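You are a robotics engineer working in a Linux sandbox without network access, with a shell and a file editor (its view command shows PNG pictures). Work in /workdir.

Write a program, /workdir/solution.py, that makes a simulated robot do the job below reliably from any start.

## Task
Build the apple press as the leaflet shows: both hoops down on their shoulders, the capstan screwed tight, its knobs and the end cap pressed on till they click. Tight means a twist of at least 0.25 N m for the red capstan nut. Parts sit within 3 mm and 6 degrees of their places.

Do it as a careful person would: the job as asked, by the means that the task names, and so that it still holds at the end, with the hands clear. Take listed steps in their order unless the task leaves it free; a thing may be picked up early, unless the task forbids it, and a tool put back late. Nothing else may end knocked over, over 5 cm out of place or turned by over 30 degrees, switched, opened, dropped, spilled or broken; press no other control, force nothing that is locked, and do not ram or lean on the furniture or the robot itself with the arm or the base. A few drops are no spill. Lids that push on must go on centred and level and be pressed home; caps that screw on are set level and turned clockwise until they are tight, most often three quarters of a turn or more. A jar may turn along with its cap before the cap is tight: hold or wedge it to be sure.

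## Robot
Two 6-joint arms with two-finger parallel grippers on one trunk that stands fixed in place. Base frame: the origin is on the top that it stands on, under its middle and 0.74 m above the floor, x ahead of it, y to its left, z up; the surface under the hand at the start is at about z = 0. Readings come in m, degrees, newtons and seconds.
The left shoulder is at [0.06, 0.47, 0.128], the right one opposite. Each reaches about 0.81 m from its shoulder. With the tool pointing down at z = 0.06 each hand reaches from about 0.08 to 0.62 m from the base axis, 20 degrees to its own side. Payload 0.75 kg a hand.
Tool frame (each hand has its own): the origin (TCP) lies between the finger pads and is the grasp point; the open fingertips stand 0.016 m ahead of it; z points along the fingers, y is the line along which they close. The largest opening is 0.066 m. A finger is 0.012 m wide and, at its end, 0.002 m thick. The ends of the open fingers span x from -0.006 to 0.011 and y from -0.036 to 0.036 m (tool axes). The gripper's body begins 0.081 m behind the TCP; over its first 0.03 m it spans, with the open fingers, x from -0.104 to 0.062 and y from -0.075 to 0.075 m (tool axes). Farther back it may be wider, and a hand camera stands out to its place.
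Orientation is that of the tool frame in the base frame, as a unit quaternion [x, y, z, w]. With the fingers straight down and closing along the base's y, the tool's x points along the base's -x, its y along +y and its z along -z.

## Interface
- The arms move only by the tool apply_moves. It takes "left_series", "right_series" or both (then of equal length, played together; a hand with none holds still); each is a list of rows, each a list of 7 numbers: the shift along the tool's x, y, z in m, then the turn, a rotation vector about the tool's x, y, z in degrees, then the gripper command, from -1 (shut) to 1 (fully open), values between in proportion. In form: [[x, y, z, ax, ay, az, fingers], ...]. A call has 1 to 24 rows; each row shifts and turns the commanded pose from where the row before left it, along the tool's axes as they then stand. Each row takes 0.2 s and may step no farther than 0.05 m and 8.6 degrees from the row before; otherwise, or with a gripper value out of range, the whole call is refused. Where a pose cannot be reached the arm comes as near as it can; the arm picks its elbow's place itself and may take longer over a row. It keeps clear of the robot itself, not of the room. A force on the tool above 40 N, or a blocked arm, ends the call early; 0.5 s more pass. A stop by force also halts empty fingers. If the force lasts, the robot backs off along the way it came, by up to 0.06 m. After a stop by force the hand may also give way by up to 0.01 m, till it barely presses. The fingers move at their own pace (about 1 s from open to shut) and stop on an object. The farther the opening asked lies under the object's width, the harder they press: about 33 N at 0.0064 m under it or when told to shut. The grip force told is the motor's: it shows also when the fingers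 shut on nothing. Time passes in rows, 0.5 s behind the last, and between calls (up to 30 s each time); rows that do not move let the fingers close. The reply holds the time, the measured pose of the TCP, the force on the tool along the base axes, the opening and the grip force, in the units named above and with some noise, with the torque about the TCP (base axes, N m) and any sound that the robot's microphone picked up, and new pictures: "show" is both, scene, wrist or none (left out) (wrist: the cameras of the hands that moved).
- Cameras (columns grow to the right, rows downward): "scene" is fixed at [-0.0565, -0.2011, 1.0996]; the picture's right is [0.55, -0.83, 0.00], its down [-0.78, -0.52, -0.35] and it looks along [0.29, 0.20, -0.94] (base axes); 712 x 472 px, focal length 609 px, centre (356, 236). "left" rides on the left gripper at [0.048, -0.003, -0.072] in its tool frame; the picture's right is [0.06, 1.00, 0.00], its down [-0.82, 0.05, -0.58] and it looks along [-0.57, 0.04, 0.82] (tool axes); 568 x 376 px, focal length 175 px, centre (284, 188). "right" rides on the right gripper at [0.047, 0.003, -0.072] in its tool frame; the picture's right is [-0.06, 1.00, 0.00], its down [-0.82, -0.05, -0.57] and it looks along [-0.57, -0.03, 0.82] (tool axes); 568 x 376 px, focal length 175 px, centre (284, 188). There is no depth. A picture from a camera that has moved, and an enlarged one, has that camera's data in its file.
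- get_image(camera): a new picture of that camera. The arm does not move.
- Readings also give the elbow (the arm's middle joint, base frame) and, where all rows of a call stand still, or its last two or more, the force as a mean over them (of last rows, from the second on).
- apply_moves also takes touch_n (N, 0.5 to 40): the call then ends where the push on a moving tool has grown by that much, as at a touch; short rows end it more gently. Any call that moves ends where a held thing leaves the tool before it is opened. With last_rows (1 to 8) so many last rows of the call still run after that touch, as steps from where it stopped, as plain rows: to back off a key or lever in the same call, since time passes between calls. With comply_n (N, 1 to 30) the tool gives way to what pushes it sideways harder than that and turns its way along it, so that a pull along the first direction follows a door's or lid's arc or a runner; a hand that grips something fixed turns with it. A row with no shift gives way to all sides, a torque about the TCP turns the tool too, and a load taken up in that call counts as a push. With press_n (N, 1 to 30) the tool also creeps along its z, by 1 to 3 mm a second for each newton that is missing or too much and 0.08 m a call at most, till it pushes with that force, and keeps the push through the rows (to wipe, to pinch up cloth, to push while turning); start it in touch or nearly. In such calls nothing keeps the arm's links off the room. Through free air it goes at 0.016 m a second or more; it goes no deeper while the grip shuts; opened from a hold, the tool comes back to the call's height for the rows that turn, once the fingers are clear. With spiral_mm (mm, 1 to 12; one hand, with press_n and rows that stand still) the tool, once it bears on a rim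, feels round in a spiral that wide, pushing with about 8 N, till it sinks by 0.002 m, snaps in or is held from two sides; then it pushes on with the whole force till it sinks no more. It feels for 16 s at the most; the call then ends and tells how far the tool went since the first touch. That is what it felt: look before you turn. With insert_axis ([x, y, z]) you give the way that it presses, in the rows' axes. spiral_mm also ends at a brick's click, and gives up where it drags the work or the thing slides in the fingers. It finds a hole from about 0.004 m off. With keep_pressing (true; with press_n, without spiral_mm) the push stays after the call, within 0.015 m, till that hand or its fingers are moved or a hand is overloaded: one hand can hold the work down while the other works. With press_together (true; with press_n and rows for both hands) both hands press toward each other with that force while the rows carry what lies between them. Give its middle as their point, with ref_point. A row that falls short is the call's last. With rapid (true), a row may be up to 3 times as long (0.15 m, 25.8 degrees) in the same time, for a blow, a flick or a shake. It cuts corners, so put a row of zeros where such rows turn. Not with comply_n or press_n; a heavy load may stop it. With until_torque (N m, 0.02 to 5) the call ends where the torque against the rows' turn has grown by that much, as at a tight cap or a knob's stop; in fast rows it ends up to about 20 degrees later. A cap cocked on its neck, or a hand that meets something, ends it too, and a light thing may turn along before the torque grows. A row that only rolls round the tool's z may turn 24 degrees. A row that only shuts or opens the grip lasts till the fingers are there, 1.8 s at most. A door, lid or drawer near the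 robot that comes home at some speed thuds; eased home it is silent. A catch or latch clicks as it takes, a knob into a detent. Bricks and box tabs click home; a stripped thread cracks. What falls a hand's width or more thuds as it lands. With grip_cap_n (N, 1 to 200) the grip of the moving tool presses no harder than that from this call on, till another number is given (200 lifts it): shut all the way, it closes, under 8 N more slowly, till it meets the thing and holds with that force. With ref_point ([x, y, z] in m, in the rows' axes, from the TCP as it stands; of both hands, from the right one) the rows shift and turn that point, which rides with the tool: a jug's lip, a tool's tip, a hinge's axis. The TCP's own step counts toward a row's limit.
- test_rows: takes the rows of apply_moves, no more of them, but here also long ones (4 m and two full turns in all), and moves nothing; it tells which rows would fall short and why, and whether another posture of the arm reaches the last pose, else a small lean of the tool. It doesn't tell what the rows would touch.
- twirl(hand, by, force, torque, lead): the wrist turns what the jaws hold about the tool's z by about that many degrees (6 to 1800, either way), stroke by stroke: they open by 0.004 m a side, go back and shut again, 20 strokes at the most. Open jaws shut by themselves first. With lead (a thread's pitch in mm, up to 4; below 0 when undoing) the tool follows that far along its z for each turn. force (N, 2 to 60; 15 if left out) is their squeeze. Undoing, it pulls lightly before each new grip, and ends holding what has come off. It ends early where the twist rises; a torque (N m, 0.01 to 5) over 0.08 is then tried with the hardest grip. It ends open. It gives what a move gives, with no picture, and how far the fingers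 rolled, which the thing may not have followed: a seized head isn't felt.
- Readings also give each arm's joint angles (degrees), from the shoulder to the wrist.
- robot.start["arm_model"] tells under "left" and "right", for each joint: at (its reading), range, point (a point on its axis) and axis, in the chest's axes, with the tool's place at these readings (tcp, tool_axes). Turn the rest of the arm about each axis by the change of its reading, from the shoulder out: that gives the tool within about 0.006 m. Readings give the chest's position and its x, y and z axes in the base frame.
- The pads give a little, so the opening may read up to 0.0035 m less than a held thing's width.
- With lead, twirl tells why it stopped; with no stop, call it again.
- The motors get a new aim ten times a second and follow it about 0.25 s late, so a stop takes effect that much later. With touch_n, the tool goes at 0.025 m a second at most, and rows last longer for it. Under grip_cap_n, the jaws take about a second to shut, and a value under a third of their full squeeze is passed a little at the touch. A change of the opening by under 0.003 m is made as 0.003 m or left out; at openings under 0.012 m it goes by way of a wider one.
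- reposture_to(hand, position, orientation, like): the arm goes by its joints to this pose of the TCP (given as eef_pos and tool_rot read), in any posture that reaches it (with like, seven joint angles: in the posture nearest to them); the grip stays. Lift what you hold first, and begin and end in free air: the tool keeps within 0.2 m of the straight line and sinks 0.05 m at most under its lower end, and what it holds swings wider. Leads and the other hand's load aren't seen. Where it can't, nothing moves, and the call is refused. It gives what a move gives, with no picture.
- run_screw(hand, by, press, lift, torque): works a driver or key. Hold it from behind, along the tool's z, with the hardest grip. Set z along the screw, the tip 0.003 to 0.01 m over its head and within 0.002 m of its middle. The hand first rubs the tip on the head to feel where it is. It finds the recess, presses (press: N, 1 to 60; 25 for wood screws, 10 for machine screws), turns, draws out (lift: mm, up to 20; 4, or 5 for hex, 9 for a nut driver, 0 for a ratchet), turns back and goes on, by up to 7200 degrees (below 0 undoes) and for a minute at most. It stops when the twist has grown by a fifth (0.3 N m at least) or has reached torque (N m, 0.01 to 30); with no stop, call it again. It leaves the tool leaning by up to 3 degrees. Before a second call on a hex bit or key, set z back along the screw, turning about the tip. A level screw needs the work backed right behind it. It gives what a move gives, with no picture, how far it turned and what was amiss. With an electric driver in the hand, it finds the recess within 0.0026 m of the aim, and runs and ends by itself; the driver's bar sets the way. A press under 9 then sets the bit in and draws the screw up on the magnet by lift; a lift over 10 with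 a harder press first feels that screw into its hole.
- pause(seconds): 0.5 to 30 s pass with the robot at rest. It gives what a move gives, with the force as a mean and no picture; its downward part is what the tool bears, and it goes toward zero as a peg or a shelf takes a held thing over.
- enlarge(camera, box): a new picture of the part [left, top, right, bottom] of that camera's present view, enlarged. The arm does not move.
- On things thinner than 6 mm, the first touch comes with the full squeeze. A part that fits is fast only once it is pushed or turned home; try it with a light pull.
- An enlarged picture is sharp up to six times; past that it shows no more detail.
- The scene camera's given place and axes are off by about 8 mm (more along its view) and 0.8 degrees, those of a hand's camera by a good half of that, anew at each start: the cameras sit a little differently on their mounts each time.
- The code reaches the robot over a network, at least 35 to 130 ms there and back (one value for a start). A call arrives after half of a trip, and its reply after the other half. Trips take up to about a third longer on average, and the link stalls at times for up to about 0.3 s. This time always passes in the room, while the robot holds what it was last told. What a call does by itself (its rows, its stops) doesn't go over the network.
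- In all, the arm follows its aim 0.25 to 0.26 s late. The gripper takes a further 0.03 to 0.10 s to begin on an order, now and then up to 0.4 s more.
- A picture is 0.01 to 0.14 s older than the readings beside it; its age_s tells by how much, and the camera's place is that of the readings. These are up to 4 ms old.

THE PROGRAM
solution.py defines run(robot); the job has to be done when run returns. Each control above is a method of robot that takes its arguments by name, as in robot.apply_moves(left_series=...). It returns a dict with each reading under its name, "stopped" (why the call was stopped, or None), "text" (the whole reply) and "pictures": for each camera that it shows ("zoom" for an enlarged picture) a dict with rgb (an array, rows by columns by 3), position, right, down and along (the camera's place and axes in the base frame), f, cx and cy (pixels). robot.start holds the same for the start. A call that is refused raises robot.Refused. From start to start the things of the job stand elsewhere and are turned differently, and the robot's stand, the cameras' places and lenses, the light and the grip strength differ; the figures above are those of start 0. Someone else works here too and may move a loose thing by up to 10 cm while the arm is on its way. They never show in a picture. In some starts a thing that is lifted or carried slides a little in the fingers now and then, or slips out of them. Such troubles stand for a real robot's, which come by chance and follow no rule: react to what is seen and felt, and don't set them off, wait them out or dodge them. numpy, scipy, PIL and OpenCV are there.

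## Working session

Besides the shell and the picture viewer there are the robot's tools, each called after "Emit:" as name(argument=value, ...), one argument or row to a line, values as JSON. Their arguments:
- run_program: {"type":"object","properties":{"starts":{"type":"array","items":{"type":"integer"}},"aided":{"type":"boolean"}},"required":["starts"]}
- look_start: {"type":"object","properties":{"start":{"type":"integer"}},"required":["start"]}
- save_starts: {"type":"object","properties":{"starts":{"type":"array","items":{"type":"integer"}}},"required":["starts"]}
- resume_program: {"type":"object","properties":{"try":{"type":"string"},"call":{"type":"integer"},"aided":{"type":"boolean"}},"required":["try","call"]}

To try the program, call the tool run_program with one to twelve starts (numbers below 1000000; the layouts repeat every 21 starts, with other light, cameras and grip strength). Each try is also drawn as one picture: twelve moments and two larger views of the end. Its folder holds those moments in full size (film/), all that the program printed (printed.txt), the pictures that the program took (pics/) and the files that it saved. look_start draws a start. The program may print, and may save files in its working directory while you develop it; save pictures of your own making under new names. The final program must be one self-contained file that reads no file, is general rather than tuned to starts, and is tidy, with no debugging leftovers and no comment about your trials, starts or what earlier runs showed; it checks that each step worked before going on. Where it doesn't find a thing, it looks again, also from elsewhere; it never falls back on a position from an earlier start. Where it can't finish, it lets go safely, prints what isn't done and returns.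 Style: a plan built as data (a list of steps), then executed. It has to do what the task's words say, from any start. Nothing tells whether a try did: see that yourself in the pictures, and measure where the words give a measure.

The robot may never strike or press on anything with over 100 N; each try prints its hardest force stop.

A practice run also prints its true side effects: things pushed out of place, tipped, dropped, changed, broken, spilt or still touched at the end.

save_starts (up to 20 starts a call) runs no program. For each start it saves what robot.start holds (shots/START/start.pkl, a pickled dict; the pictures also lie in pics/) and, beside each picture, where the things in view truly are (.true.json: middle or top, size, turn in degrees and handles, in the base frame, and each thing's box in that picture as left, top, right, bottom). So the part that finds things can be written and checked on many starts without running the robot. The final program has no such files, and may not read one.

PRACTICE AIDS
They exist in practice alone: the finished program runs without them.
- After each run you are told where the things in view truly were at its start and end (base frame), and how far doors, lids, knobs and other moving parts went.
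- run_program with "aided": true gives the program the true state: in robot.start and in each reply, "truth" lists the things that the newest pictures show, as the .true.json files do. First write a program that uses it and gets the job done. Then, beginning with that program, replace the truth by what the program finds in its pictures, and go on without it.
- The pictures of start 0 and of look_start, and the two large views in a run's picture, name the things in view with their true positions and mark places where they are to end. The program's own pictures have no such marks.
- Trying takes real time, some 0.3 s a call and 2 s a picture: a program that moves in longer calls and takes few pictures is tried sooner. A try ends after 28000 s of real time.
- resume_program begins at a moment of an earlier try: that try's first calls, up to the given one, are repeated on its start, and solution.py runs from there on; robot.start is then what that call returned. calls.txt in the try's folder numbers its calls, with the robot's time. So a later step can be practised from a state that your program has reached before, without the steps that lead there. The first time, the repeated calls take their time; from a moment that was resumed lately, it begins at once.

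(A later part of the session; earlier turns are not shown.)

```bash
cd /workdir && cat src/10_mesh.py src/20_fit.py
```

```text
# ---------------------------------------------------------------- shapes

COLOURS = {'table': (130, 150, 130), 'red': (185, 55, 55), 'oak': (190, 135, 75), 'beech': (235, 180, 115),
           'walnut': (125, 68, 38), 'ply': (155, 98, 55), 'steel': (160, 168, 188), 'black': (34, 34, 37),
           'brass': (180, 150, 50), 'paper': (250, 245, 230)}


class Mesh:
    """Closed triangle surfaces, each lofted through rings of points (given in mm)."""

    def __init__(self, *solids):
        points, faces, colours, self.spans = [], [], [], []
        count = 0
        for rings, hollow, colour in solids:
            rings = np.asarray(rings, float) * MM
            k, n = rings.shape[:2]
            index = np.arange(k * n).reshape(k, n)
            a, b = (index, np.roll(index, -1, 0)) if hollow else (index[:-1], index[1:])
            a2, b2 = np.roll(a, -1, 1), np.roll(b, -1, 1)
            tris = [np.stack([a, a2, b2], -1).reshape(-1, 3), np.stack([a, b2, b], -1).reshape(-1, 3)]
            if not hollow:
                for ring in (index[0][::-1], index[-1]):
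                    tris.append(np.stack([np.full(n - 2, ring[0]), ring[1:-1], ring[2:]], -1))
            tris, corners = np.vstack(tris), rings.reshape(-1, 3)
            if np.linalg.det(corners[tris]).sum() < 0:
                tris = tris[:, ::-1]
            points.append(corners)
            faces.append(tris + count)
            colours += [COLOURS[colour]] * len(tris)
            self.spans.append(slice(count, count + k * n))
            count += k * n
        self.points, self.faces, self.colours = np.vstack(points), np.vstack(faces), np.array(colours, float)
        corners = self.points[self.faces]
        self.normals = unit(np.cross(corners[:, 1] - corners[:, 0], corners[:, 2] - corners[:, 0]))
        sides = np.stack([self.faces, np.roll(self.faces, -1, 1)], -1).reshape(-1, 2)
        order = np.argsort(sides.min(1) * count + sides.max(1), kind='stable')
        self.edges = sides[order[::2]]
        self.wings = np.stack([order[::2], order[1::2]], -1) // 3
        first, second = self.normals[self.wings[:, 0]], self.normals[self.wings[:, 1]]
        self.sharp = (first * second).sum(1) < np.cos(32 * DEG)
        self.middle = (self.points.min(0) + self.points.max(0)) / 2
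        self.radius = np.linalg.norm(self.points - self.middle, axis=1).max()

    def skin(self, spacing):
        """Points all over the surface, about this far apart."""
        corners = self.points[self.faces]
        spots = []
        for triangle in corners:
            lengths = np.linalg.norm(triangle - np.roll(triangle, 1, 0), axis=1)
            a, b, c = np.roll(triangle, -lengths.argmin() - 1, 0)
            u, v = np.meshgrid(*(np.linspace(0, 1, int(1.5 * size / spacing) + 2) for size in (lengths.max(), lengths.min())))
            spots.append(a + u.reshape(-1, 1) * (b - a + v.reshape(-1, 1) * (c - b)))
        spots = np.vstack([self.points, *spots])
        return spots[np.unique(np.floor(spots / spacing) @ [1, 1e3, 1e6], return_index=True)[1]]


def lathe(colour, profile, hollow=False, pose=None, sides=32):
    """A solid of revolution about z from a profile of (radius, height) pairs."""
    angles = np.arange(sides) * 2 * np.pi / sides
    grow = 1 + (np.pi / sides) ** 2 / 3
    rings = np.array([np.c_[grow * r * np.cos(angles), grow * r * np.sin(angles), np.full(sides, z)] for r, z in profile])
    return (rings if pose is None else carry(pose, rings)), hollow, colour


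def tube(colour, inner, outer, low, high, sides=32):
    return lathe(colour, [(inner, low), (outer, low), (outer, high), (inner, high)], True, sides=sides)


def prism(colour, outline, low, high, pose=None):
    rings = np.array([[(x, y, z) for x, y in outline] for z in (low, high)])
    return (rings if pose is None else carry(pose, rings)), False, colour


def box(colour, xs, ys, zs, pose=None):
    return prism(colour, [(xs[0], ys[0]), (xs[1], ys[0]), (xs[1], ys[1]), (xs[0], ys[1])], *zs, pose)


# ---------------------------------------------------------------- pictures and model fitting

class Picture:
    """A camera picture; pose is the camera's frame (right, down, along) in the base frame."""

    def __init__(self, data):
        self.rgb = np.asarray(data['rgb'])
        self.smooth = cv2.GaussianBlur(self.rgb.astype(np.float32), (0, 0), 0.7)
        self.f, self.centre = data['f'], np.array([data['cx'], data['cy']]) - 0.5
        self.size = np.array(self.rgb.shape[1::-1])
        u, _, vt = np.linalg.svd(np.c_[data['right'], data['down'], data['along']])
        self.told = frame(u @ vt, data['position'])
        self.pose = self.told
        self.doubt = 1e-4       # how far off the camera's height may be
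        self.covers = []        # the robot's own meshes in view, with their poses in the camera's frame

    def shrunk(self, scale):
        small = copy.copy(self)
        small.smooth = cv2.resize(self.smooth, None, fx=scale, fy=scale, interpolation=cv2.INTER_AREA)
        small.f, small.centre = self.f * scale, (self.centre + 0.5) * scale - 0.5
        small.size = np.array(small.smooth.shape[1::-1])
        return small

    def pixels(self, points):
        """Where points of the camera's frame show."""
        return self.centre + self.f * points[..., :2] / np.maximum(points[..., 2:], 1e-3)

    def project(self, points):
        return self.pixels(carry(inv(self.pose), points))

    def span(self, length, points):
        """How many pixels a length takes up at the nearer ones of these points."""
        return length * self.f / max(np.percentile(carry(inv(self.pose), points)[:, 2], 25), 0.05)

    def inside(self, pixels, margin=0):
        return ((pixels >= margin) & (pixels <= self.size - 1 - margin)).all(-1)

    def on_plane(self, pixels, height=0.0):
        """The points at this height that show at the pixels."""
        rays = (np.asarray(pixels, float) - self.centre) / self.f @ self.pose[:3, :2].T + self.pose[:3, 2]
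        return self.pose[:3, 3] + rays * (height - self.pose[2, 3]) / np.minimum(rays[..., 2:], -1e-3)

    def sample(self, image, pixels):
        where = pixels.astype(np.float32)
        return cv2.remap(image, where[..., 0], where[..., 1], cv2.INTER_LINEAR, borderMode=cv2.BORDER_REPLICATE)


def facets(picture, mesh, pose):
    """A mesh's corners in the camera's frame, which faces are turned to it, and their shaded colours."""
    points = carry(pose, mesh.points)
    normals = mesh.normals @ pose[:3, :3].T
    front = (normals * points[mesh.faces[:, 0]]).sum(1) < 0
    return points, front, mesh.colours * (0.62 + 0.38 * normals @ picture.pose[2, :3])[:, None]


def depths_behind(rays, triangles):
    """For each ray and triangle, the depth at which they meet (infinite where they don't)."""
    weights = np.cross(np.roll(triangles, -1, 1), np.roll(triangles, -2, 1))
    weights /= np.minimum((weights[:, 0] * triangles[:, 0]).sum(1), -1e-18)[:, None, None]
    a, b, c = (rays.astype(np.float32) @ weights[:, k].T.astype(np.float32) for k in range(3))
    hit = (a >= 0) & (b >= 0) & (c >= 0)
    depths = np.full(a.shape, np.inf, np.float32)
    depths[hit] = 1 / np.maximum(a[hit] + b[hit] + c[hit], 1e-9)
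    return depths


def thinned(chosen, most):
    """The places of at most so many of the chosen ones, evenly spread."""
    places = np.flatnonzero(chosen)
    return places[np.linspace(0, len(places) - 1, min(len(places), most)).astype(int)]


class Outline:
    """Points on the visible edges of a mesh, with the picture's edges that lie near each."""

    def __init__(self, picture, mesh, pose, blockers, reach, most=500):
        self.picture = picture
        points, front, shades = facets(picture, mesh, pose)
        seen = front[mesh.wings]
        chosen = np.flatnonzero(((seen[:, 0] != seen[:, 1]) | (mesh.sharp & seen[:, 0]))
                                & (points[mesh.edges, 2].min(1) > 0.005))
        ends = picture.pixels(points[mesh.edges[chosen]])
        lengths = np.minimum(np.linalg.norm(ends[:, 1] - ends[:, 0], axis=1), 600)
        total = np.cumsum(lengths)
        marks = np.arange(1.0, lengths.sum(), 2.5)
        which = np.searchsorted(total, marks)
        edge, share = chosen[which], (1 - (total[which] - marks) / lengths[which])[:, None]
        spots = points[mesh.edges[edge, 0]] * (1 - share) + points[mesh.edges[edge, 1]] * share
        pixels = picture.pixels(spots)
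        along = unit(ends[which, 1] - ends[which, 0])
        keep = thinned(picture.inside(pixels, 3), 3 * most)
        edge, share, spots, pixels, along = (v[keep] for v in (edge, share, spots, pixels, along))

        triangles, colours = [points[mesh.faces[front]]], [shades[front]]
        for other, other_pose in blockers:
            corners, facing, tones = facets(picture, other, other_pose)
            triangles.append(corners[other.faces[facing]])
            colours.append(tones[facing])
        triangles, colours = np.vstack(triangles), np.vstack(colours)
        corners = picture.pixels(triangles)
        near = (corners.max(1) >= pixels.min(0, initial=1e9)).all(1) & (corners.min(1) <= pixels.max(0, initial=-1e9)).all(1)
        near[0] = True
        gaps = depths_behind(spots / spots[:, 2:], triangles[near]) - spots[:, 2:].astype(np.float32)
        keep = thinned(gaps.min(1) > -0.7 * MM, most)
        gaps[gaps < 0.7 * MM] = np.inf
        behind = np.where(np.isfinite(gaps.min(1))[:, None], colours[near][gaps.argmin(1)], COLOURS['table'])
        wings = mesh.wings[edge]
        left, right = (np.where(front[wings[:, k]][:, None], shades[wings[:, k]], behind) for k in (0, 1))
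        expected = np.where((front[wings[:, 0]] | front[wings[:, 1]])[:, None], right - left, 0)[keep]

        self.ends, self.share = mesh.edges[edge[keep]], share[keep]
        self.points = mesh.points[self.ends[:, 0]] * (1 - self.share) + mesh.points[self.ends[:, 1]] * self.share
        self.pixels, along = pixels[keep], along[keep]
        self.across = np.c_[-along[:, 1], along[:, 0]]
        self.worth = np.clip(np.linalg.norm(expected, axis=1) / 60, 0.15, 1)
        self.offsets, self.strengths = self._edges(along, expected, int(reach))

    def _edges(self, along, expected, reach, count=5):
        """The strongest steps of colour across each edge point; those that go the wrong way count little."""
        if not len(self.pixels):
            return np.zeros((0, count)), np.zeros((0, count))
        steps = np.arange(-reach - 2, reach + 3)
        line = self.pixels[:, None] + steps[:, None] * self.across[:, None]
        profile = sum(self.picture.sample(self.picture.smooth, line + k * along[:, None]) for k in (-1.2, 0, 1.2)) / 3
        slope = profile[:, 2:] - profile[:, :-2]
        size = np.linalg.norm(slope, axis=2)
        a, b, c = size[:, :-2], size[:, 1:-1], size[:, 2:]
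        agrees = (unit(slope[:, 1:-1]) * unit(expected)[:, None]).sum(2)
        contrast = b / (40 + profile[:, 2:-2].mean(2))
        strength = contrast ** 2 / (contrast ** 2 + 0.12 ** 2) * (b >= a) * (b > c)
        strength *= 1 - self.worth[:, None] * np.clip(0.55 - agrees, 0, 0.85)
        offset = steps[2:-2] + 0.5 * (a - c) / np.minimum(a - 2 * b + c, -1e-6)
        best = np.argsort(-strength, axis=1)[:, :count]
        return np.take_along_axis(np.clip(offset, -reach - 1, reach + 1), best, 1), np.take_along_axis(strength, best, 1)

    def moved(self, pose):
        """How far each point lies across its edge from where it was, with the mesh at this pose."""
        return ((self.picture.pixels(carry(pose, self.points)) - self.pixels) * self.across).sum(1)

    def match(self, moved, spread):
        """For each point, the offset of the edge that it belongs to, a weight, and how well it matches."""
        likely = self.strengths * np.exp(-0.5 * ((self.offsets - moved[:, None]) / spread) ** 2)
        total = likely.sum(1)
        target = (likely * self.offsets).sum(1) / np.maximum(total, 1e-9)
        return target, self.worth * total / (total + 0.15), np.minimum(total, 1)


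@dataclass
class Fit:
    x: np.ndarray
    covariance: np.ndarray
    scores: list
    counts: list

    @property
    def score(self):
        return np.dot(self.scores, self.counts) / max(sum(self.counts), 1)


def narrowing(widest, last=3):
    """Search widths, each at least a third of the one before."""
    return np.geomspace(max(widest, last), last, max(3, int(np.ceil(np.log(widest / last) / np.log(3))) + 1))


def fit(targets, poses_of, prior, reaches=(10, 4), start=None):
    """Finds the numbers x for which the meshes' edges lie best on those in the pictures.

    targets are (picture, mesh, blockers); poses_of(x) gives each mesh's pose in its camera's frame.
    prior holds the spreads (or the covariance) of x about zero; reaches are the search widths in pixels.
    """
    prior = np.asarray(prior, float)
    firmness = np.linalg.inv(np.diag(prior ** 2) if prior.ndim == 1 else prior)
    x = np.zeros(len(prior)) if start is None else np.array(start, float)
    for reach in reaches:
        outlines = [Outline(picture, mesh, pose, blockers, reach)
                    for (picture, mesh, blockers), pose in zip(targets, poses_of(x))]

        def moved(values):
            return [outline.moved(pose) for outline, pose in zip(outlines, poses_of(values))]

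        slopes = np.stack([np.concatenate(moved(x + 1e-5 * e)) for e in np.eye(len(x))], 1) / 1e-5
        for spread in np.geomspace(reach / 2, max(0.8, reach / 8), 9):
            now = moved(x)
            matches = [outline.match(offsets, spread) for outline, offsets in zip(outlines, now)]
            target, weight, _ = (np.concatenate(v) for v in zip(*matches))
            weighted = slopes.T * weight / (2.0 + spread) ** 2
            information = weighted @ slopes + firmness
            x = x + np.linalg.solve(information, weighted @ (target - np.concatenate(now)) - firmness @ x)
    counts = [outline.worth.sum() for outline in outlines]
    scores = [outline.match(offsets, 1.2)[2] @ outline.worth / max(count, 1e-9)
              for outline, offsets, count in zip(outlines, moved(x), counts)]
    return Fit(x, np.linalg.inv(information), scores, counts)
```

```bash
cd /workdir && cat src/40_find.py
```

```text
# ---------------------------------------------------------------- finding things in a picture

BENCH = np.array([[-0.09, -0.55], [0.74, 0.57]])
RACK_TOPS = rack_mesh(lit=True)
DOUBTFUL, SURE, CLEAR = 0.36, 0.48, 0.58     # ratings of a match


def over_bench(picture):
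    ground = picture.on_plane(np.dstack(np.meshgrid(*map(np.arange, picture.size))))[..., :2]
    return ((ground > BENCH[0]) & (ground < BENCH[1])).all(-1)


def tints(picture):
    """Which pixels have the colour of the bench and of each sort of part; the bench gives the white balance."""
    logs = np.log(picture.smooth + 4)
    warm, blue, light = logs[..., 0] - logs[..., 1], logs[..., 2] - logs[..., 1], logs[..., 1]
    bench = over_bench(picture) & (np.hypot(warm + 0.06, blue + 0.14) < 0.17) & (warm + blue < -0.06) & (light > 4.1)
    usual = [np.median(v[bench]) for v in (warm, blue, light)] if bench.mean() > 0.02 else (-0.05, -0.14, 5.1)
    warm, blue, light = warm - usual[0], blue - usual[1], light - usual[2]
    strength, hue = np.hypot(warm, blue), np.arctan2(blue, warm) / DEG
    red = (warm > 0.35) & ((hue > -10) | (warm > 0.9))
    glare = picture.smooth[..., 0] > 243
    return {'bench': (strength < 0.07) & (light > -0.3) & ~glare, 'red': red,
            'wood': (strength > 0.11) & (hue > -58) & (hue < -10) & ~red | glare & (blue < -0.03) & (blue > -0.35),
            'brass': (strength > 0.25) & (hue < -56) & (hue > -110),
            'black': (light < -0.6) & (strength < 0.3),
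            'pale': (warm + blue > 0.08) & (strength < 0.3) & (hue > -10) & (light > -0.6) | glare & (blue > 0)}


def stamp(picture, mesh, pose):
    """A mesh's silhouette and the pixel of its upper left corner."""
    points, front, _ = facets(picture, mesh, pose)
    pixels = np.clip(picture.pixels(points), -picture.size, 2 * picture.size)
    corner = np.floor(pixels.min(0)).astype(int)
    image = np.zeros((np.ceil(pixels.max(0)).astype(int) - corner + 1)[::-1], np.uint8)
    for triangle in ((pixels - corner) * 16).astype(np.int32)[mesh.faces[front]]:
        cv2.fillConvexPoly(image, triangle, 1, shift=4)
    return image, corner


def window(image, corner, size):
    """A cut from an image, with zeros where it reaches over the edge."""
    return cv2.warpAffine(image, np.c_[np.eye(2), -np.asarray(corner)], tuple(map(int, size)), flags=cv2.INTER_NEAREST)


def silhouette(picture, mesh, pose):
    image, corner = stamp(picture, mesh, pose)
    return window(image, -corner, picture.size) > 0


def disc(radius):
    return cv2.getStructuringElement(cv2.MORPH_ELLIPSE, (2 * int(radius) + 1,) * 2)


class Search:
    """Explains a picture's coloured patches, the largest first, by things that rest on the bench or the rack."""

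    def __init__(self, picture, known):
        distance = np.linalg.norm(picture.on_plane(picture.size / 2) - picture.pose[:3, 3])
        self.picture = picture.shrunk(min(1, 1800 * distance / picture.f))
        self.small = picture.shrunk(min(1, 800 * distance / picture.f))
        self.fine = self.small.f / distance * MM        # pixels to a millimetre
        self.back = inv(picture.pose)
        self.tints = tints(self.small)
        robot = cv2.morphologyEx(self.tints['black'].astype(np.uint8), cv2.MORPH_OPEN, disc(18 * self.fine))
        self.open = over_bench(self.small) & (cv2.dilate(robot, disc(3 * self.fine)) == 0)
        self.known = []
        for mesh, pose in picture.covers:
            self.strike(mesh, pose, 2)
        for thing in known:
            self.accept(thing, 4)

    def strike(self, mesh, pose, margin):
        if carry(pose, mesh.middle)[2] > 0.02:
            self.open &= cv2.dilate(silhouette(self.small, mesh, pose).astype(np.uint8), disc(margin * self.fine + 0.5)) == 0

    def accept(self, thing, margin=2):
        self.known.append(thing)
        before = self.open.copy()
        self.strike(thing.kind.mesh, self.back @ thing.pose, margin)
        if thing.kind is RACK:
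            self.reopen(before & silhouette(self.small, RACK_TOPS, self.back @ thing.pose))

    def reopen(self, tops):
        """Lets the rack's bright tops count as bench, so that a darker stave shows against them."""
        tops = cv2.erode(tops.astype(np.uint8), disc(1.5 * self.fine)) > 0
        if tops.sum() > 20:
            light = self.small.smooth[..., 1]
            bright = tops & (light > 0.68 * np.percentile(light[tops], 70))
            self.tints = {name: mask | bright if name == 'bench' else mask & ~bright for name, mask in self.tints.items()}
            self.open |= tops

    def values(self, kind):
        """What each pixel says for a thing of this kind that would cover it."""
        own = self.tints[kind.tint] | (self.tints['red'] & (kind is PRESS_PLATE))
        other = 0.0 if kind in (LEAFLET, SILVER_HOOP) else 0.25
        return (self.open * np.where(own, 1, np.where(self.tints['bench'], -1, -other))).astype(np.float32)

    def supported(self, kind, pose):
        """The pose, raised onto the rack if it lies over that."""
        middle = carry(pose, kind.mesh.middle)
        for rack in (thing for thing in self.known if thing.kind is RACK):
            if (np.abs(carry(inv(rack.pose), middle)[:2]) < [0.058, 0.105]).all():
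                lying = kind.mesh.radius > 0.03 and (kind is not STAVE or pose[2, 2] < 0.5)
                return shift(z=(21.7 if lying else 8) * MM - carry(pose, kind.mesh.points)[:, 2].min()) @ pose
        return pose

    def slide(self, kind, pose, values, slack):
        """Shifts a pose along the bench to where its silhouette gains most."""
        image, corner = stamp(self.small, kind.mesh, self.back @ pose)
        size = np.array(image.shape[::-1])
        slack = np.ceil(slack * size).astype(int)
        gains = cv2.matchTemplate(window(values, corner - slack, size + 2 * slack), image.astype(np.float32), cv2.TM_CCORR)
        _, gain, _, place = cv2.minMaxLoc(gains)
        middle = carry(pose, kind.mesh.middle)
        return gain, shift(*(self.small.on_plane(self.small.project(middle) + place - slack, middle[2]) - middle)) @ pose

    def proposals(self, kind, seed):
        """The poses near a pixel that fit the colours best, a few for each way that the kind can rest."""
        values, found = self.values(kind), []
        for rest in kind.rests:
            upright, middle = rest[2, 2] > 0.9, carry(rest, kind.mesh.middle)
            spot = self.small.on_plane(seed, middle[2])
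            yaws = np.arange(0, 360 / kind.turns if upright else 360, 15 if kind.mesh.radius > 0.055 else 30) * DEG
            tried = [self.slide(kind, flat(*spot[:2], yaw) @ shift(*-middle[:2]) @ rest, values, 0.55)
                     for yaw in yaws if kind is not LEAFLET or np.cos(yaw) > 0.9]
            found += sorted(tried, key=lambda pair: -pair[0])[:6 if upright else 3]
        return [self.slide(kind, self.supported(kind, pose), values, 0.1) for _, pose in found]

    def judge(self, kind, pose):
        """Fits the edges; gives how well edges and colours agree, how many pixels speak for it, and the pose."""
        middle = carry(pose, kind.mesh.middle)
        near = [(thing.kind.mesh, self.back @ thing.pose) for thing in self.known if np.linalg.norm(thing.middle - middle) < 0.16]

        ray, doubt = unit(middle - self.picture.pose[:3, 3]), self.picture.doubt

        def seen(x):
            return self.back @ about(middle, twist(np.r_[x[3] * ray, x[4:], 0]) @ flat(*x[:3])) @ pose

        reach = self.picture.span(0.003 + 0.06 * kind.mesh.radius, carry(pose, kind.mesh.points))
        found = fit([(self.picture, kind.mesh, self.picture.covers + near)], lambda x: [seen(x)],
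                    [0.006, 0.006, 0.3, doubt, 5 * doubt, 5 * doubt], narrowing(max(reach, 6), 4))
        image, corner = stamp(self.small, kind.mesh, seen(found.x))
        values = window(self.values(kind), corner, image.shape[::-1])[image > 0]
        share = values.sum() / (np.count_nonzero(values) + 0.25 * np.sum(values == 0) + 1)
        return found.score * np.clip(share + 0.3, 0, 1), values.sum(), about(middle, flat(*found.x[:3])) @ pose

    def clashes(self, kind, pose):
        points = carry(pose, kind.skin[::4])
        return any(np.mean(cKDTree(carry(other.pose, other.kind.skin)).query(points, distance_upper_bound=0.003)[0] < 1) > 0.25
                   for other in self.known if other.kind is not RACK and np.linalg.norm(other.middle - points[0]) < 0.15)

    def shows(self, thing, tint=None):
        """What share of a thing lies in the part of the picture that isn't explained yet (and has this tint)."""
        if carry(self.back, thing.middle)[2] < 0.05 or not self.small.inside(self.small.project(thing.middle)):
            return 0.0
        image, corner = stamp(self.small, thing.kind.mesh, self.back @ thing.pose)
        return window((self.open & self.tints.get(tint, True)).astype(np.uint8), corner, image.shape[::-1])[image > 0].mean()

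    def confirm(self, thing):
        """The thing as the picture shows it close to where it was."""
        near = self.slide(thing.kind, thing.pose, self.values(thing.kind), 0.008 / thing.kind.mesh.radius)[1]
        rating, _, pose = max((self.judge(thing.kind, pose) for pose in (thing.pose, near)), key=lambda option: option[0])
        return Thing(thing.kind, pose, rating)

    def find(self, wanted, least=DOUBTFUL):
        """The things in view that aren't known yet; wanted lists their kinds, one entry for each."""
        found, wanted = [], list(wanted)
        for tint in dict.fromkeys(kind.tint for kind in wanted):
            fresh = np.ones_like(self.open)
            for _ in range(60):
                kinds = dict.fromkeys(kind for kind in wanted if kind.tint == tint)
                patches = (self.tints[tint] & self.open & fresh).astype(np.float32)
                density = cv2.GaussianBlur(patches, (0, 0), 4 * self.fine) * patches
                _, peak, _, seed = cv2.minMaxLoc(density + 0.1 * cv2.blur(density, (int(60 * self.fine),) * 2) * patches)
                if peak < 0.15 or not kinds:
                    break
                options = [(gain, kind, pose) for kind in kinds for gain, pose in self.proposals(kind, seed)]
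                rated = []
                for gain, kind, pose in sorted(options, key=lambda option: -option[0]):
                    if gain > 0.7 * max((option[1] for option in rated if option[0] > SURE), default=0):
                        rating, gain, pose = self.judge(kind, pose)
                        rated += [(rating, gain, pose, kind)] * int(rating > least and not self.clashes(kind, pose))
                radius = 12 * self.fine + cv2.distanceTransform(patches.astype(np.uint8), cv2.DIST_L2, 3)[seed[::-1]]
                if rated:
                    rating, _, pose, kind = max(rated, key=lambda option: option[0] * max(option[1], 0) ** 0.5)
                    found.append(Thing(kind, pose, rating))
                    self.accept(found[-1])
                    radius = 6 * self.fine
                    if rating > least + SURE - DOUBTFUL:
                        wanted.remove(kind)
                fresh &= cv2.circle(np.zeros(fresh.shape, np.uint8), seed, int(radius), 1, -1) == 0
        return sorted(found, key=lambda thing: -thing.rating)
```

```bash
cd /workdir && awk '$1>=432 && $1<=500' runs/033_start7/log.txt | grep -E 'TAKE|review|sight|gauge|PRINT|=====' | cut -c1-240 | head -40; echo; awk '$1>=600 && $1<=700' runs/033_start5/log.txt | grep -E 'TAKE|review|sight|gauge|PRINT|=====|truth|stopped' | cut -c1-240 | head -30
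```

```text
434 686s sight pan 0.66 tool moved [-0.35  0.27 -0.37] [-0.18 -0.24 -0.04] thing [ 0.33 -0.17] 0.5
434 686s ===== lower block done
434 686s TAKE left block [354.8  139.28   0.  ][0.   0.   0.46] tool z [ 0.5   0.   -0.87] w 0.048
437 694s review: lost [] new [] moved [3.] missing []
438 694s sight block 0.62 tool moved [ 0.42 -0.11 -0.21] [-0.12  0.39  0.01] thing [-0.61  0.15] -0.0
443 702s gauge block 0.55 [-0.99  0.02 -0.96][-0.85  1.04 -1.7 ]
446 707s gauge block 0.65 [ 0.06 -0.02  0.14][ 0.04 -0.28 -0.07]
446 707s sight pan 0.61 tool moved [ 0.17  0.06 -0.74] [ 0.07 -0.17  0.03] thing [-0.24 -0.18] -0.6
449 710s gauge block 0.66 [-0.01  0.    0.03][ 0.01 -0.   -0.01]
449 710s sight pan 0.57 tool moved [0.02 0.   0.37] [ 0.01 -0.02  0.  ] thing [-0.1  -0.07] -0.2
457 726s sight pan 0.66 tool moved [-0.57 -0.33  0.1 ] [ 0.09 -0.26 -0.01] thing [0.56 0.33] 0.1
457 726s ===== upper block done
457 726s TAKE right washer [ 199.16 -242.28   -0.  ][ 0.    0.   89.92] tool z [ 0.    0.17 -0.98] w 0.0332
463 742s review: lost [('washer', [199.0, -242.0, 4.0])] new [] moved [4.] missing ['washer']
482 748s review: lost [] new [('washer', 0.83, [199.0, -242.0, 4.0])] moved [6. 4. 2. 0.] missing []
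482 748s TAKE right washer [ 199.15 -242.28   -0.  ][ 0.    0.   89.84] tool z [ 0.    0.17 -0.98] w 0.0332
485 758s review: lost [('washer', [199.0, -242.0, 4.0])] new [] moved [4.] missing ['washer']

603 977s sight pan 0.63 tool moved [ 0.15 -0.34 -0.1 ] [0.23 0.   0.01] thing [-0.27  0.57] -0.3
603 977s ===== washer done
603 977s TAKE right capstan [ 492.76 -215.73    0.  ][ 0.    0.   71.99] tool z [ 0.15  0.48 -0.87] w 0.031
606 983s review: lost [] new [] moved [4.] missing []
607 983s sight capstan 0.57 tool moved [-0.28 -0.48  0.41] [ 0.38 -0.3  -0.  ] thing [0.4  0.69] 0.0
612 991s gauge capstan 0.52 [-0.35  0.06 -0.26][-0.45  0.12  0.34]
614 994s   apply r n=20  p=[ 474.  -105.6  155.1] F=[-1.5 -1.5 -1. ] T=[ 0.02 -0.02  0.03] o=0.0 stopped in row 6 (right hand): the held thing left the tool; the commanded pose is now the measured one
614 994s PRINT capstan: the capstan slipped out of the fingers
614 994s ===== clearing
620 1002s truth [('steel dra', [8.0, 0.0, 35.0], 0), ('black hoo', [9.0, 1.0, 67.0], 0), ('silver ho', [7.0, 1.0, 107.0], 0), ('wooden pr', [9.0, 0.0, 58.0], 0), ('round bee', [8.0, 0.0, 114.0], 0), ('round bee', [9.0, 0.0, 86.0], 0), ('bra
623 1007s sight pan 0.67 tool moved [ 1.9  -0.84  1.26] [ 0.16  0.44 -0.13] thing [-1.19  0.83] 1.7
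642 1012s review: lost [] new [] moved [0. 2. 0.] missing ['capstan']
645 1021s review: lost [] new [] moved [3.] missing ['capstan']
648 1024s review: lost [] new [] moved [] missing ['capstan']
651 1029s review: lost [] new [] moved [] missing ['capstan']
654 1034s review: lost [] new [] moved [4.] missing ['capstan']
657 1040s review: lost [] new [] moved [] missing ['capstan']
660 1044s review: lost [] new [('capstan', 0.46, [482.0, -149.0, 16.0])] moved [] missing ['capstan']
660 1044s TAKE right capstan [ 481.77 -148.94    0.  ][ 0.    0.   36.81] tool z [ 0.4   0.3  -0.87] w 0.031
665 1056s review: lost [('capstan', [482.0, -149.0, 16.0])] new [] moved [] missing ['capstan']
684 1062s review: lost [] new [] moved [0. 4. 0.] missing ['capstan']
687 1071s review: lost [] new [] moved [3.] missing ['capstan']
690 1074s review: lost [] new [] moved [] missing ['capstan']
693 1079s review: lost [] new [] moved [] missing ['capstan']
696 1084s review: lost [] new [] moved [4.] missing ['capstan']
699 1090s review: lost [] new [] moved [] missing ['capstan']
```

```bash
cd /workdir && ls runs/033_start7/dbg | grep -E '04(6|8)' ; ls runs/033_start5/dbg | grep -E '06(2|4|6)'; python3 mont.py /tmp/m1.png 2 runs/033_start7/dbg/0463_review.jpg runs/033_start5/dbg/0660_review.jpg runs/033_start5/dbg/0665_review.jpg runs/033_start5/dbg/0642_review.jpg; cat mont.py | head -20
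```

```text
0463_review.jpg
0482_review.jpg
0485_review.jpg
0620_snap.jpg
0623_examine.jpg
0623_sight.jpg
0642_review.jpg
0645_review.jpg
0648_review.jpg
0660_review.jpg
0665_review.jpg
2066_review.jpg
import sys
from PIL import Image
out=sys.argv[1]; cols=int(sys.argv[2]); fs=sys.argv[3:]; crop=None; sc=1
while fs[0][0]=='-':
    o=fs.pop(0)
    if o[1]=='c': crop=[int(x) for x in o[2:].split(',')]
    if o[1]=='s': sc=float(o[2:])
ims=[Image.open(f).convert('RGB') for f in fs]
if crop: ims=[i.crop(crop) for i in ims]
if sc!=1: ims=[i.resize((int(i.width*sc),int(i.height*sc)),Image.LANCZOS) for i in ims]
w=max(i.width for i in ims); h=max(i.height for i in ims)
rows=(len(ims)+cols-1)//cols
M=Image.new('RGB',(w*cols,h*rows))
for k,i in enumerate(ims): M.paste(i,((k%cols)*w,(k//cols)*h))
M.save(out)
```

View /tmp/m1.png

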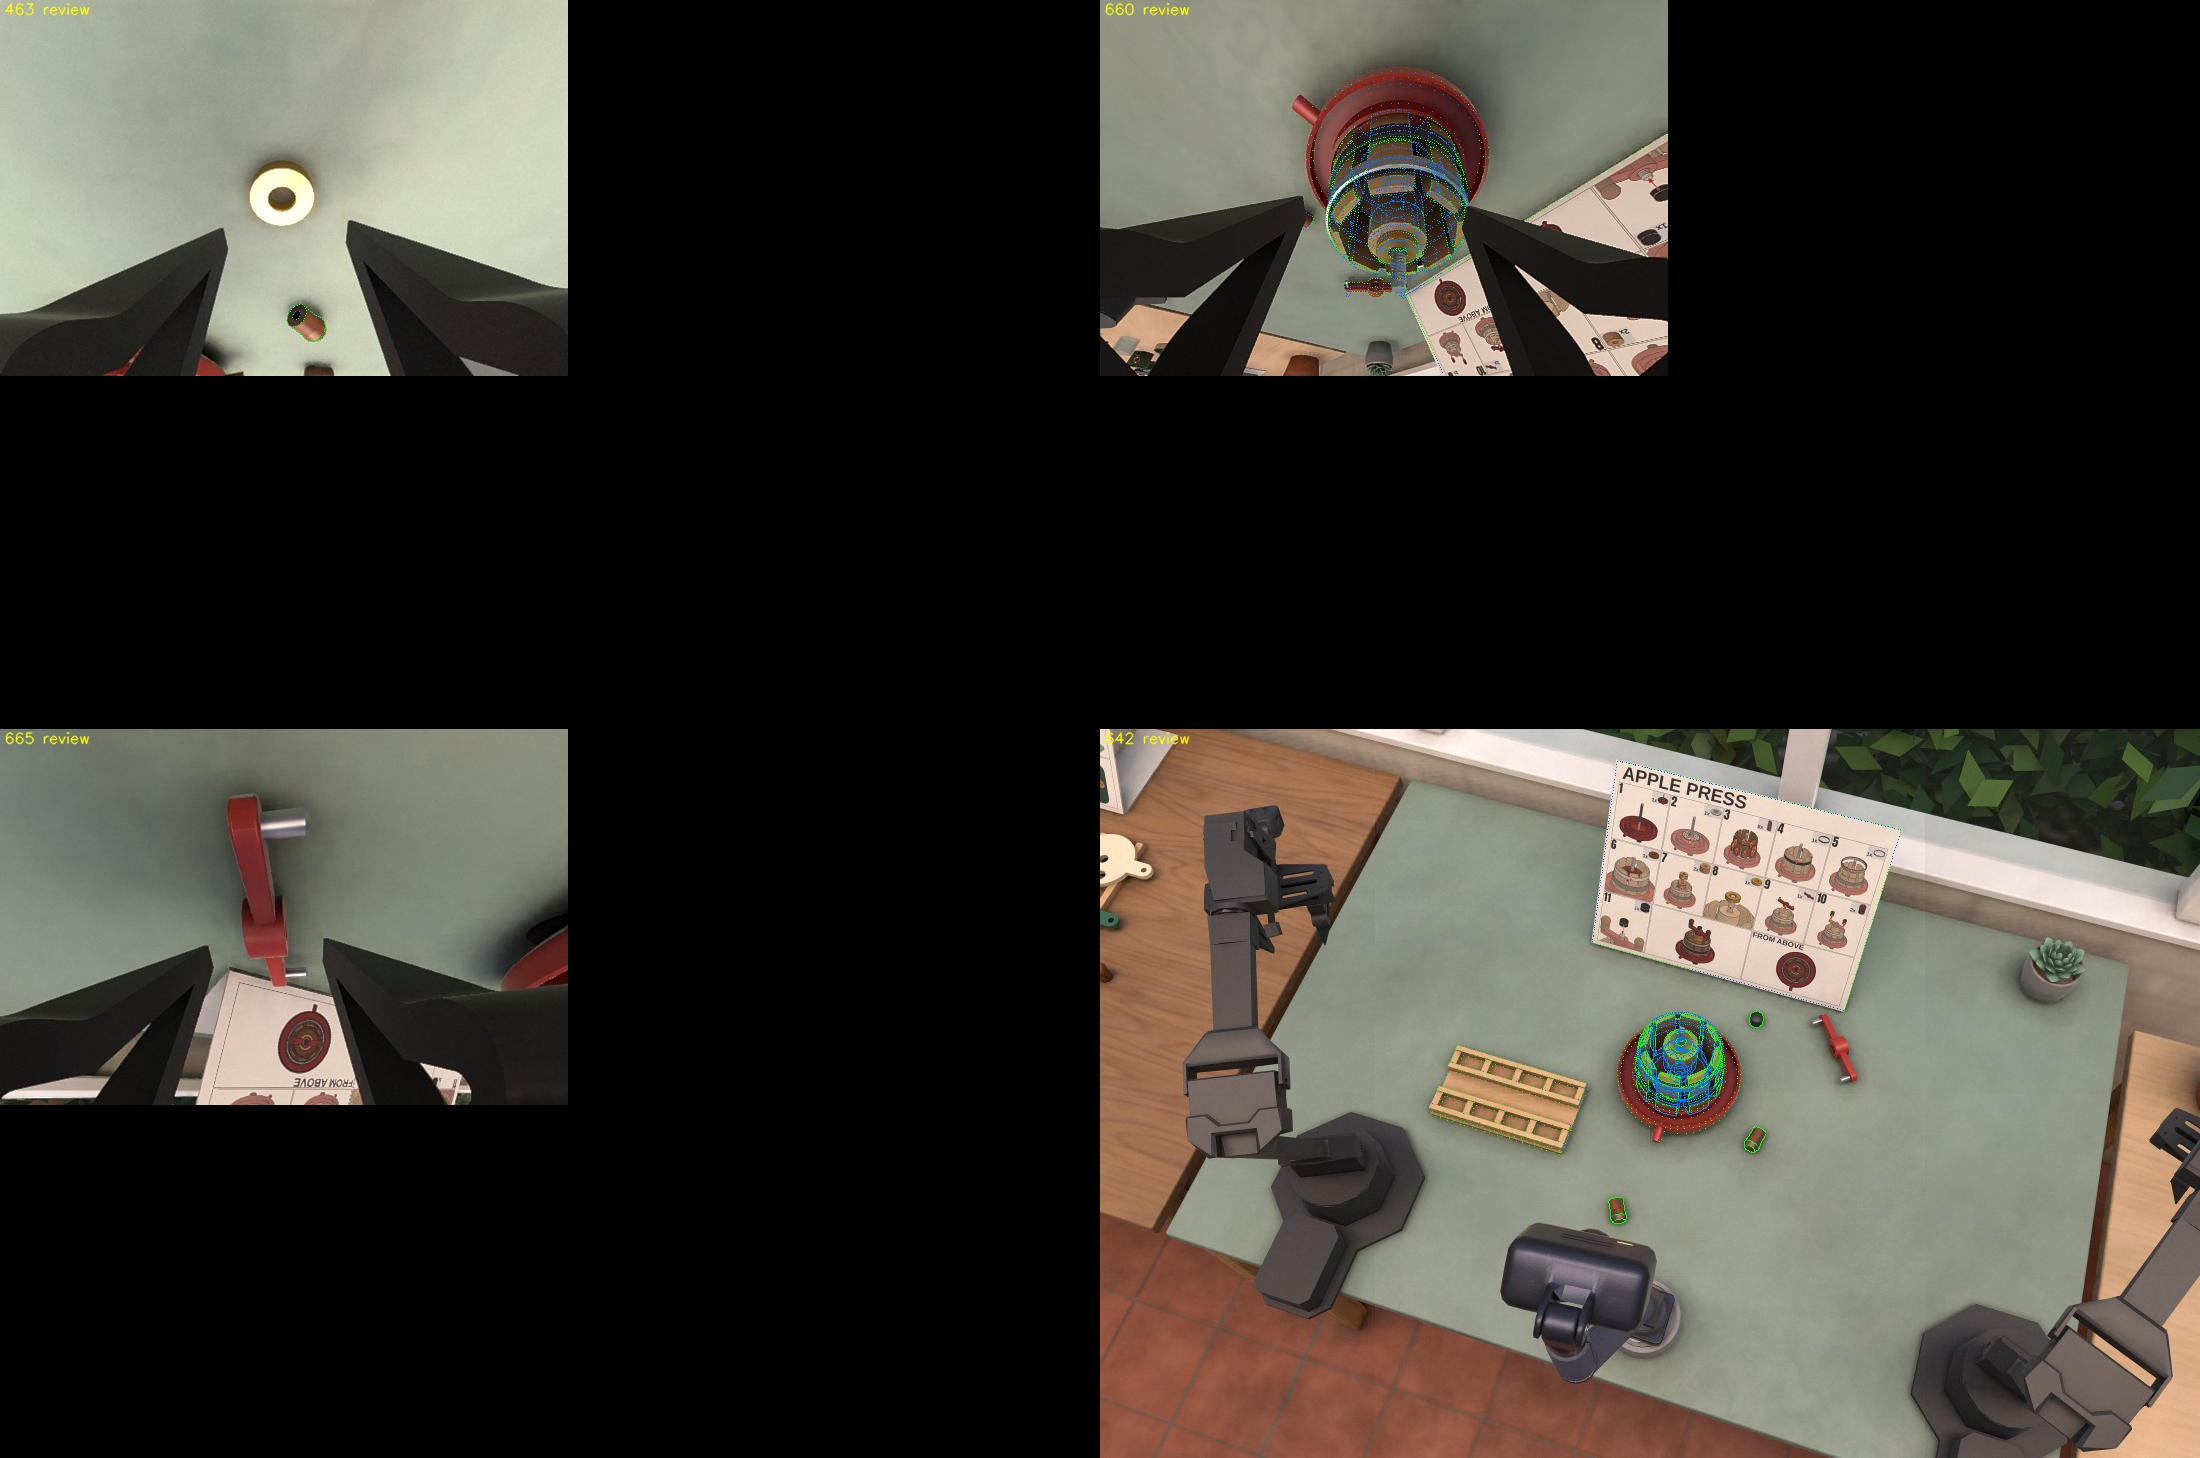

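```bash
cd /workdir && for f in runs/03[23]_start*/log.txt; do grep -H -B12 'left the tool' $f | grep -E 'TAKE|left the tool|gauge' | cut -c1-200 | sed 's/runs.//;s/.log.txt//;s/ F=.*o=/ o=/;s/stopped in/ /;s/the held thing.*//' ; done; awk '$1>=322 && $1<=425' runs/033_start11/log.txt | grep -E 'TAKE|review|PRINT' | cut -c1-220
```

```text
032_start11:117 184s   apply r n=9  p=[165.5 -32.5 126.6] o=0.0   row 8 (right hand): 
032_start11-242 380s TAKE left stave [ 52.47 342.55   0.  ][  0.     0.   142.93] tool z [ 0.21  0.27 -0.94] w 0.011
032_start11:249 392s   apply l n=8  p=[ 41.6 338.2 130.3] o=0.0   row 6 (left hand): 
032_start6:472 832s   apply l n=9  p=[335.7  97.4  68.4] o=15.8   row 9 (left hand): 
033_start1:112 147s   apply r n=9  p=[ 146.5 -206.6   59.5] o=0.0   row 6 (right hand): 
033_start11:330 515s   apply l n=8  p=[ 44.3 338.  131.9] o=0.0   row 6 (left hand): 
033_start11-353 522s TAKE left stave [ 53.7 344.5   0. ][  0.     0.   139.13] tool z [ 0.11  0.13 -0.98] w 0.011
033_start11:361 538s   apply l n=8  p=[ 47.3 340.8 132.7] o=0.0   row 6 (left hand): 
033_start11-384 545s TAKE left stave [ 50.5  344.39   0.  ][  0.     0.   135.79] tool z [ 0.12  0.12 -0.98] w 0.011
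033_start11:392 560s   apply l n=8  p=[ 42.9 340.9 132.6] o=0.0   row 6 (left hand): 
033_start13-356 576s gauge stave 0.65 [-0.17  0.19 -0.09][ 0.06 -0.18  0.19]
033_start13:358 581s   apply l n=21  p=[157.4 249.2 198.8] o=0.0   row 5 (left hand): 
033_start13-422 684s gauge black hoop 0.73 [ 0.43 -1.76  1.62][-0.51  0.48 -0.16]
033_start13:424 688s   apply r n=19  p=[113.4 -98.6 136.3] o=0.0   row 6 (right hand): 
033_start5-113 147s gauge drain plate 0.53 [-0.15  0.14 -0.77][ 0.    0.1  -0.56]
033_start5:115 151s   apply l n=19  p=[244.1 -28.9 163.8] o=0.0   row 7 (left hand): 
033_start5-368 577s gauge stave 0.64 [-0.46 -0.   -0.59][-0.47 -0.07 -0.21]
033_start5:370 585s   apply l n=24  p=[378.4 425.6 204.2] o=0.0   row 6 (left hand): 
033_start5-612 991s gauge capstan 0.52 [-0.35  0.06 -0.26][-0.45  0.12  0.34]
033_start5:614 994s   apply r n=20  p=[ 474.  -105.6  155.1] o=0.0   row 6 (right hand): 
325 509s review: lost [] new [] moved [3.] missing []
330 515s PRINT stave 8: the stave slipped out of the fingers
353 522s review: lost [] new [('stave', 0.55, [47.0, 351.0, 49.0])] moved [2. 2. 0. 0. 0. 2. 3. 0. 0. 0.] missing []
353 522s TAKE left stave [ 53.7 344.5   0. ][  0.     0.   139.13] tool z [ 0.11  0.13 -0.98] w 0.011
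356 531s review: lost [] new [] moved [3.] missing []
361 538s PRINT stave 8: the stave slipped out of the fingers
384 545s review: lost [] new [('stave', 0.57, [44.0, 351.0, 49.0])] moved [0. 0. 0. 0. 0. 0. 0. 0. 0. 0.] missing []
384 545s TAKE left stave [ 50.5  344.39   0.  ][  0.     0.   135.79] tool z [ 0.12  0.12 -0.98] w 0.011
387 553s review: lost [] new [] moved [4.] missing []
392 560s PRINT stave 8: the stave slipped out of the fingers
415 567s review: lost [] new [('stave', 0.85, [92.0, 302.0, 10.0])] moved [0. 0. 0. 0. 0. 0. 0. 0. 0. 0.] missing []
415 567s TAKE left stave [ 57.88 336.74   0.  ][100.21 -42.49 100.21] tool z [-0.35  0.36 -0.87] w 0.032100000000000004
418 576s review: lost [] new [] moved [2.] missing []
```

```bash
cd /workdir && p(){ awk -v a=$2 -v b=$3 '$1>=a && $1<=b' runs/033_start$1/log.txt | cut -c1-${4:-250}; echo; }; p 0 165 168; p 3 721 724; p 3 773 775;  p 13 108 114; p 1 414 422 | grep -v miss
```

```text
165 251s   repos l n=0  p=[ 97.7 218.4 143.2] F=[ 0.5 -0.2 -1.6] T=[-0.03  0.1  -0.05] o=9.6 
166 264s   apply l n=24  p=[299.   36.6 272.2] F=[-2.9  7.2 -5.5] T=[-0.05  0.02 -0.09] o=9.6 
167 268s   apply l n=17  p=[344.1 -61.6 217.2] F=[ 1.2 -5.4  0.8] T=[0.07 0.03 0.07] o=9.6 
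167 268s     miss [-0.4   1.03  2.75] q [ 0.02 -0.76  0.96 -0.02 -0.23 -0.04] at [ 75.  53.  18. -43.  96.  66.]
168 268s gauge stave 0.69 [-0.07  0.    0.03][-0.31  0.1   0.09]
168 268s sight pan 0.76 tool moved [-0.86  1.38 -2.65] [-0.   -0.02  0.05] thing [ 1.24 -2.09] -0.6
168 268s PRINT stave 2: a place is out of reach
168 268s ===== clearing

721 1276s   apply l n=24 {'until_torque': 0.35} p=[365.4  14.  161.9] F=[-5.1  7.9  2.1] T=[0.42 0.09 0.17] o=31.4 
721 1276s     miss [-5.13 -4.72 -2.98] q [ 0.84  1.14 -1.61 -0.19  0.93  0.18] at [ 47.  45.  37.  27. 100. -96.]
722 1277s   apply l n=1  p=[358.4   8.7 156.6] F=[-6.42  7.72 -1.58] T=[-0.06  0.01  0.06] o=46.3 
723 1280s   apply l n=8  p=[376.9  21.  191.8] F=[ 2.3 -3.4 -0.6] T=[-0.07  0.02  0.08] o=46.3 
723 1280s     miss [0.66 0.27 4.04] q [-0.01  0.38 -1.54 -0.07  0.96  0.25] at [ 45.  42.  37.  28.  99. -99.]
724 1281s   repos l n=0  p=[376.5  21.3 192.1] F=[-1.6  1.  -0.6] T=[ 0.03  0.01 -0.04] o=46.3 
724 1281s PRINT capstan: a place is out of reach
724 1281s ===== clearing

773 1348s   apply l n=1  p=[359.1   8.1 152.7] F=[-4.11  5.81  0.06] T=[-0.02 -0.1  -0.02] o=46.6 
774 1350s   apply l n=8  p=[372.6  15.5 199.2] F=[-3.   2.1 -1. ] T=[-0.04 -0.05 -0.01] o=46.6 
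774 1350s     miss [-0.16  0.96 -3.72] q [-0.05 -0.23  1.14 -0.04 -0.49  0.24] at [  49.   41.   34.   18.  100. -100.]
775 1351s   repos l n=0  p=[373.5  15.3 200.3] F=[ 1.4 -0.5  1.3] T=[-0.04  0.1  -0.03] o=46.6 
775 1351s PRINT capstan: a place is out of reach
775 1351s ===== clearing

108 145s sight drain plate 0.53 tool moved [-0.98 -1.13 -3.21] [ 0.26 -0.13 -0.02] thing [1.42 1.64] 0.0
109 146s   apply l n=5  p=[  29.5 -108.7   53.8] F=[ 1.5 -2.8 -0.9] T=[ 0.03  0.01 -0.05] o=40.1 
109 146s     miss [-1.36  0.1   1.25] q [ 0.17 -0.09 -0.13 -0.22  0.21  0.1 ] at [ 85.  36.  75.  30.  51. -66.]
110 149s   apply l n=9 {'touch_n': 20} p=[  24.6 -120.6   34. ] F=[ 0.9 -3.3  1.5] T=[ 0.21 -0.01  0.08] o=40.1 
110 149s     miss [-6.05  2.13 -2.14] q [ 0.65  0.01  0.25 -0.33  0.08 -0.41] at [ 86.  40.  72.  30.  49. -66.]
111 150s   repos l n=0  p=[  24.8 -120.3   33.8] F=[-1.1  2.1 -0.7] T=[0.09 0.01 0.01] o=40.1 
112 152s   apply l n=5 {'touch_n': 20} p=[  24.6 -120.6   33.4] F=[ 1.  -4.5  0.6] T=[ 0.5   0.12 -0.06] o=40.1 
112 152s     miss [-6.07  2.13 -1.54] q [ 0.61  0.01  0.15 -0.24  0.27 -0.41] at [ 86.  40.  72.  30.  49. -66.]
113 152s   repos l n=0  p=[  25.1 -120.6   33.3] F=[-0.9  0.6 -1.2] T=[ 0.14 -0.05  0.05] o=40.1 
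114 154s   apply l n=5 {'touch_n': 20} p=[  24.8 -120.9   33.3] F=[ 2.1 -6.1  0.9] T=[ 0.44  0.17 -0.12] o=40.1 
114 154s     miss [-6.28  2.42 -1.43] q [ 0.6   0.03  0.07 -0.25  0.48 -0.11] at [ 86.  40.  73.  30.  49. -66.]
114 154s PRINT drain plate: the fingers did not get round the drain plate
114 154s ===== clearing

414 666s   apply r n=6  p=[400.2 -88.1 129.8] F=[ 2.1  1.5 -1.4] T=[-0.09 -0.04 -0.04] o=2.7 
414 666s line_up None [-0.21  0.24 46.33] tilt [ 0.11 -0.14  0.24] drop 0.008 (0, 0, 0)
415 666s gauge black hoop 0.36 [ 0.03  0.07 -0.05][ 0.06 -0.66 -0.03]
415 666s sight pan 0.56 tool moved [-0.14  0.07 -0.23] [-0.01 -0.03  0.  ] thing [ 0.33 -0.17] -0.0
416 668s   apply r n=6  p=[399.6 -87.7 118.5] F=[0.1 1.  0.6] T=[-0.18 -0.07  0.02] o=2.7 
416 668s drape None [ 0.   -1.07 35.09] tilt [-0.04  0.23  0.14] drop 0.008 (0, 0, 0)
417 669s   apply r n=1  p=[402.8 -90.6 118. ] F=[-0.57 -1.74  1.45] T=[-0.01  0.01  0.04] o=12.5 
418 672s   apply r n=8  p=[ 393.4 -100.8  162.6] F=[0.6 1.  0.6] T=[ 0.08 -0.03  0.  ] o=12.6 
419 672s sight pan 0.58 tool moved [-0.01 -0.08  0.11] [ 0.01 -0.01 -0.  ] thing [0.01 0.31] 0.2
419 672s examine black hoop 0.58 moved [-1.19 -0.92  9.28][ 7.4  -4.14 -0.65] at [ 0.92 -1.19 67.28][ 9.05  2.55 89.17]
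420 674s   repos r n=0  p=[ 393.4 -100.8  162.8] F=[ 1.1  0.9 -0.4] T=[ 0.04  0.02 -0.01] o=12.6 
421 676s   apply r n=11  p=[ 308.1 -108.7  257.8] F=[-0.7  0.8  1. ] T=[-0.03 -0.01 -0.04] o=65.9 
422 676s sight pan 0.60 tool moved [-0.24 -0.33  0.82] [ 0.01  0.   -0.02] thing [0.13 0.19] 0.1
422 676s examine black hoop 0.53 moved [-0.22  0.12 -0.71][ 1.77 -0.65 -1.48] at [-0.12 -0.22 57.29][ 1.89  0.88 88.51]
422 676s PRINT black hoop: no hand can get at the press
422 676s ===== clearing
```

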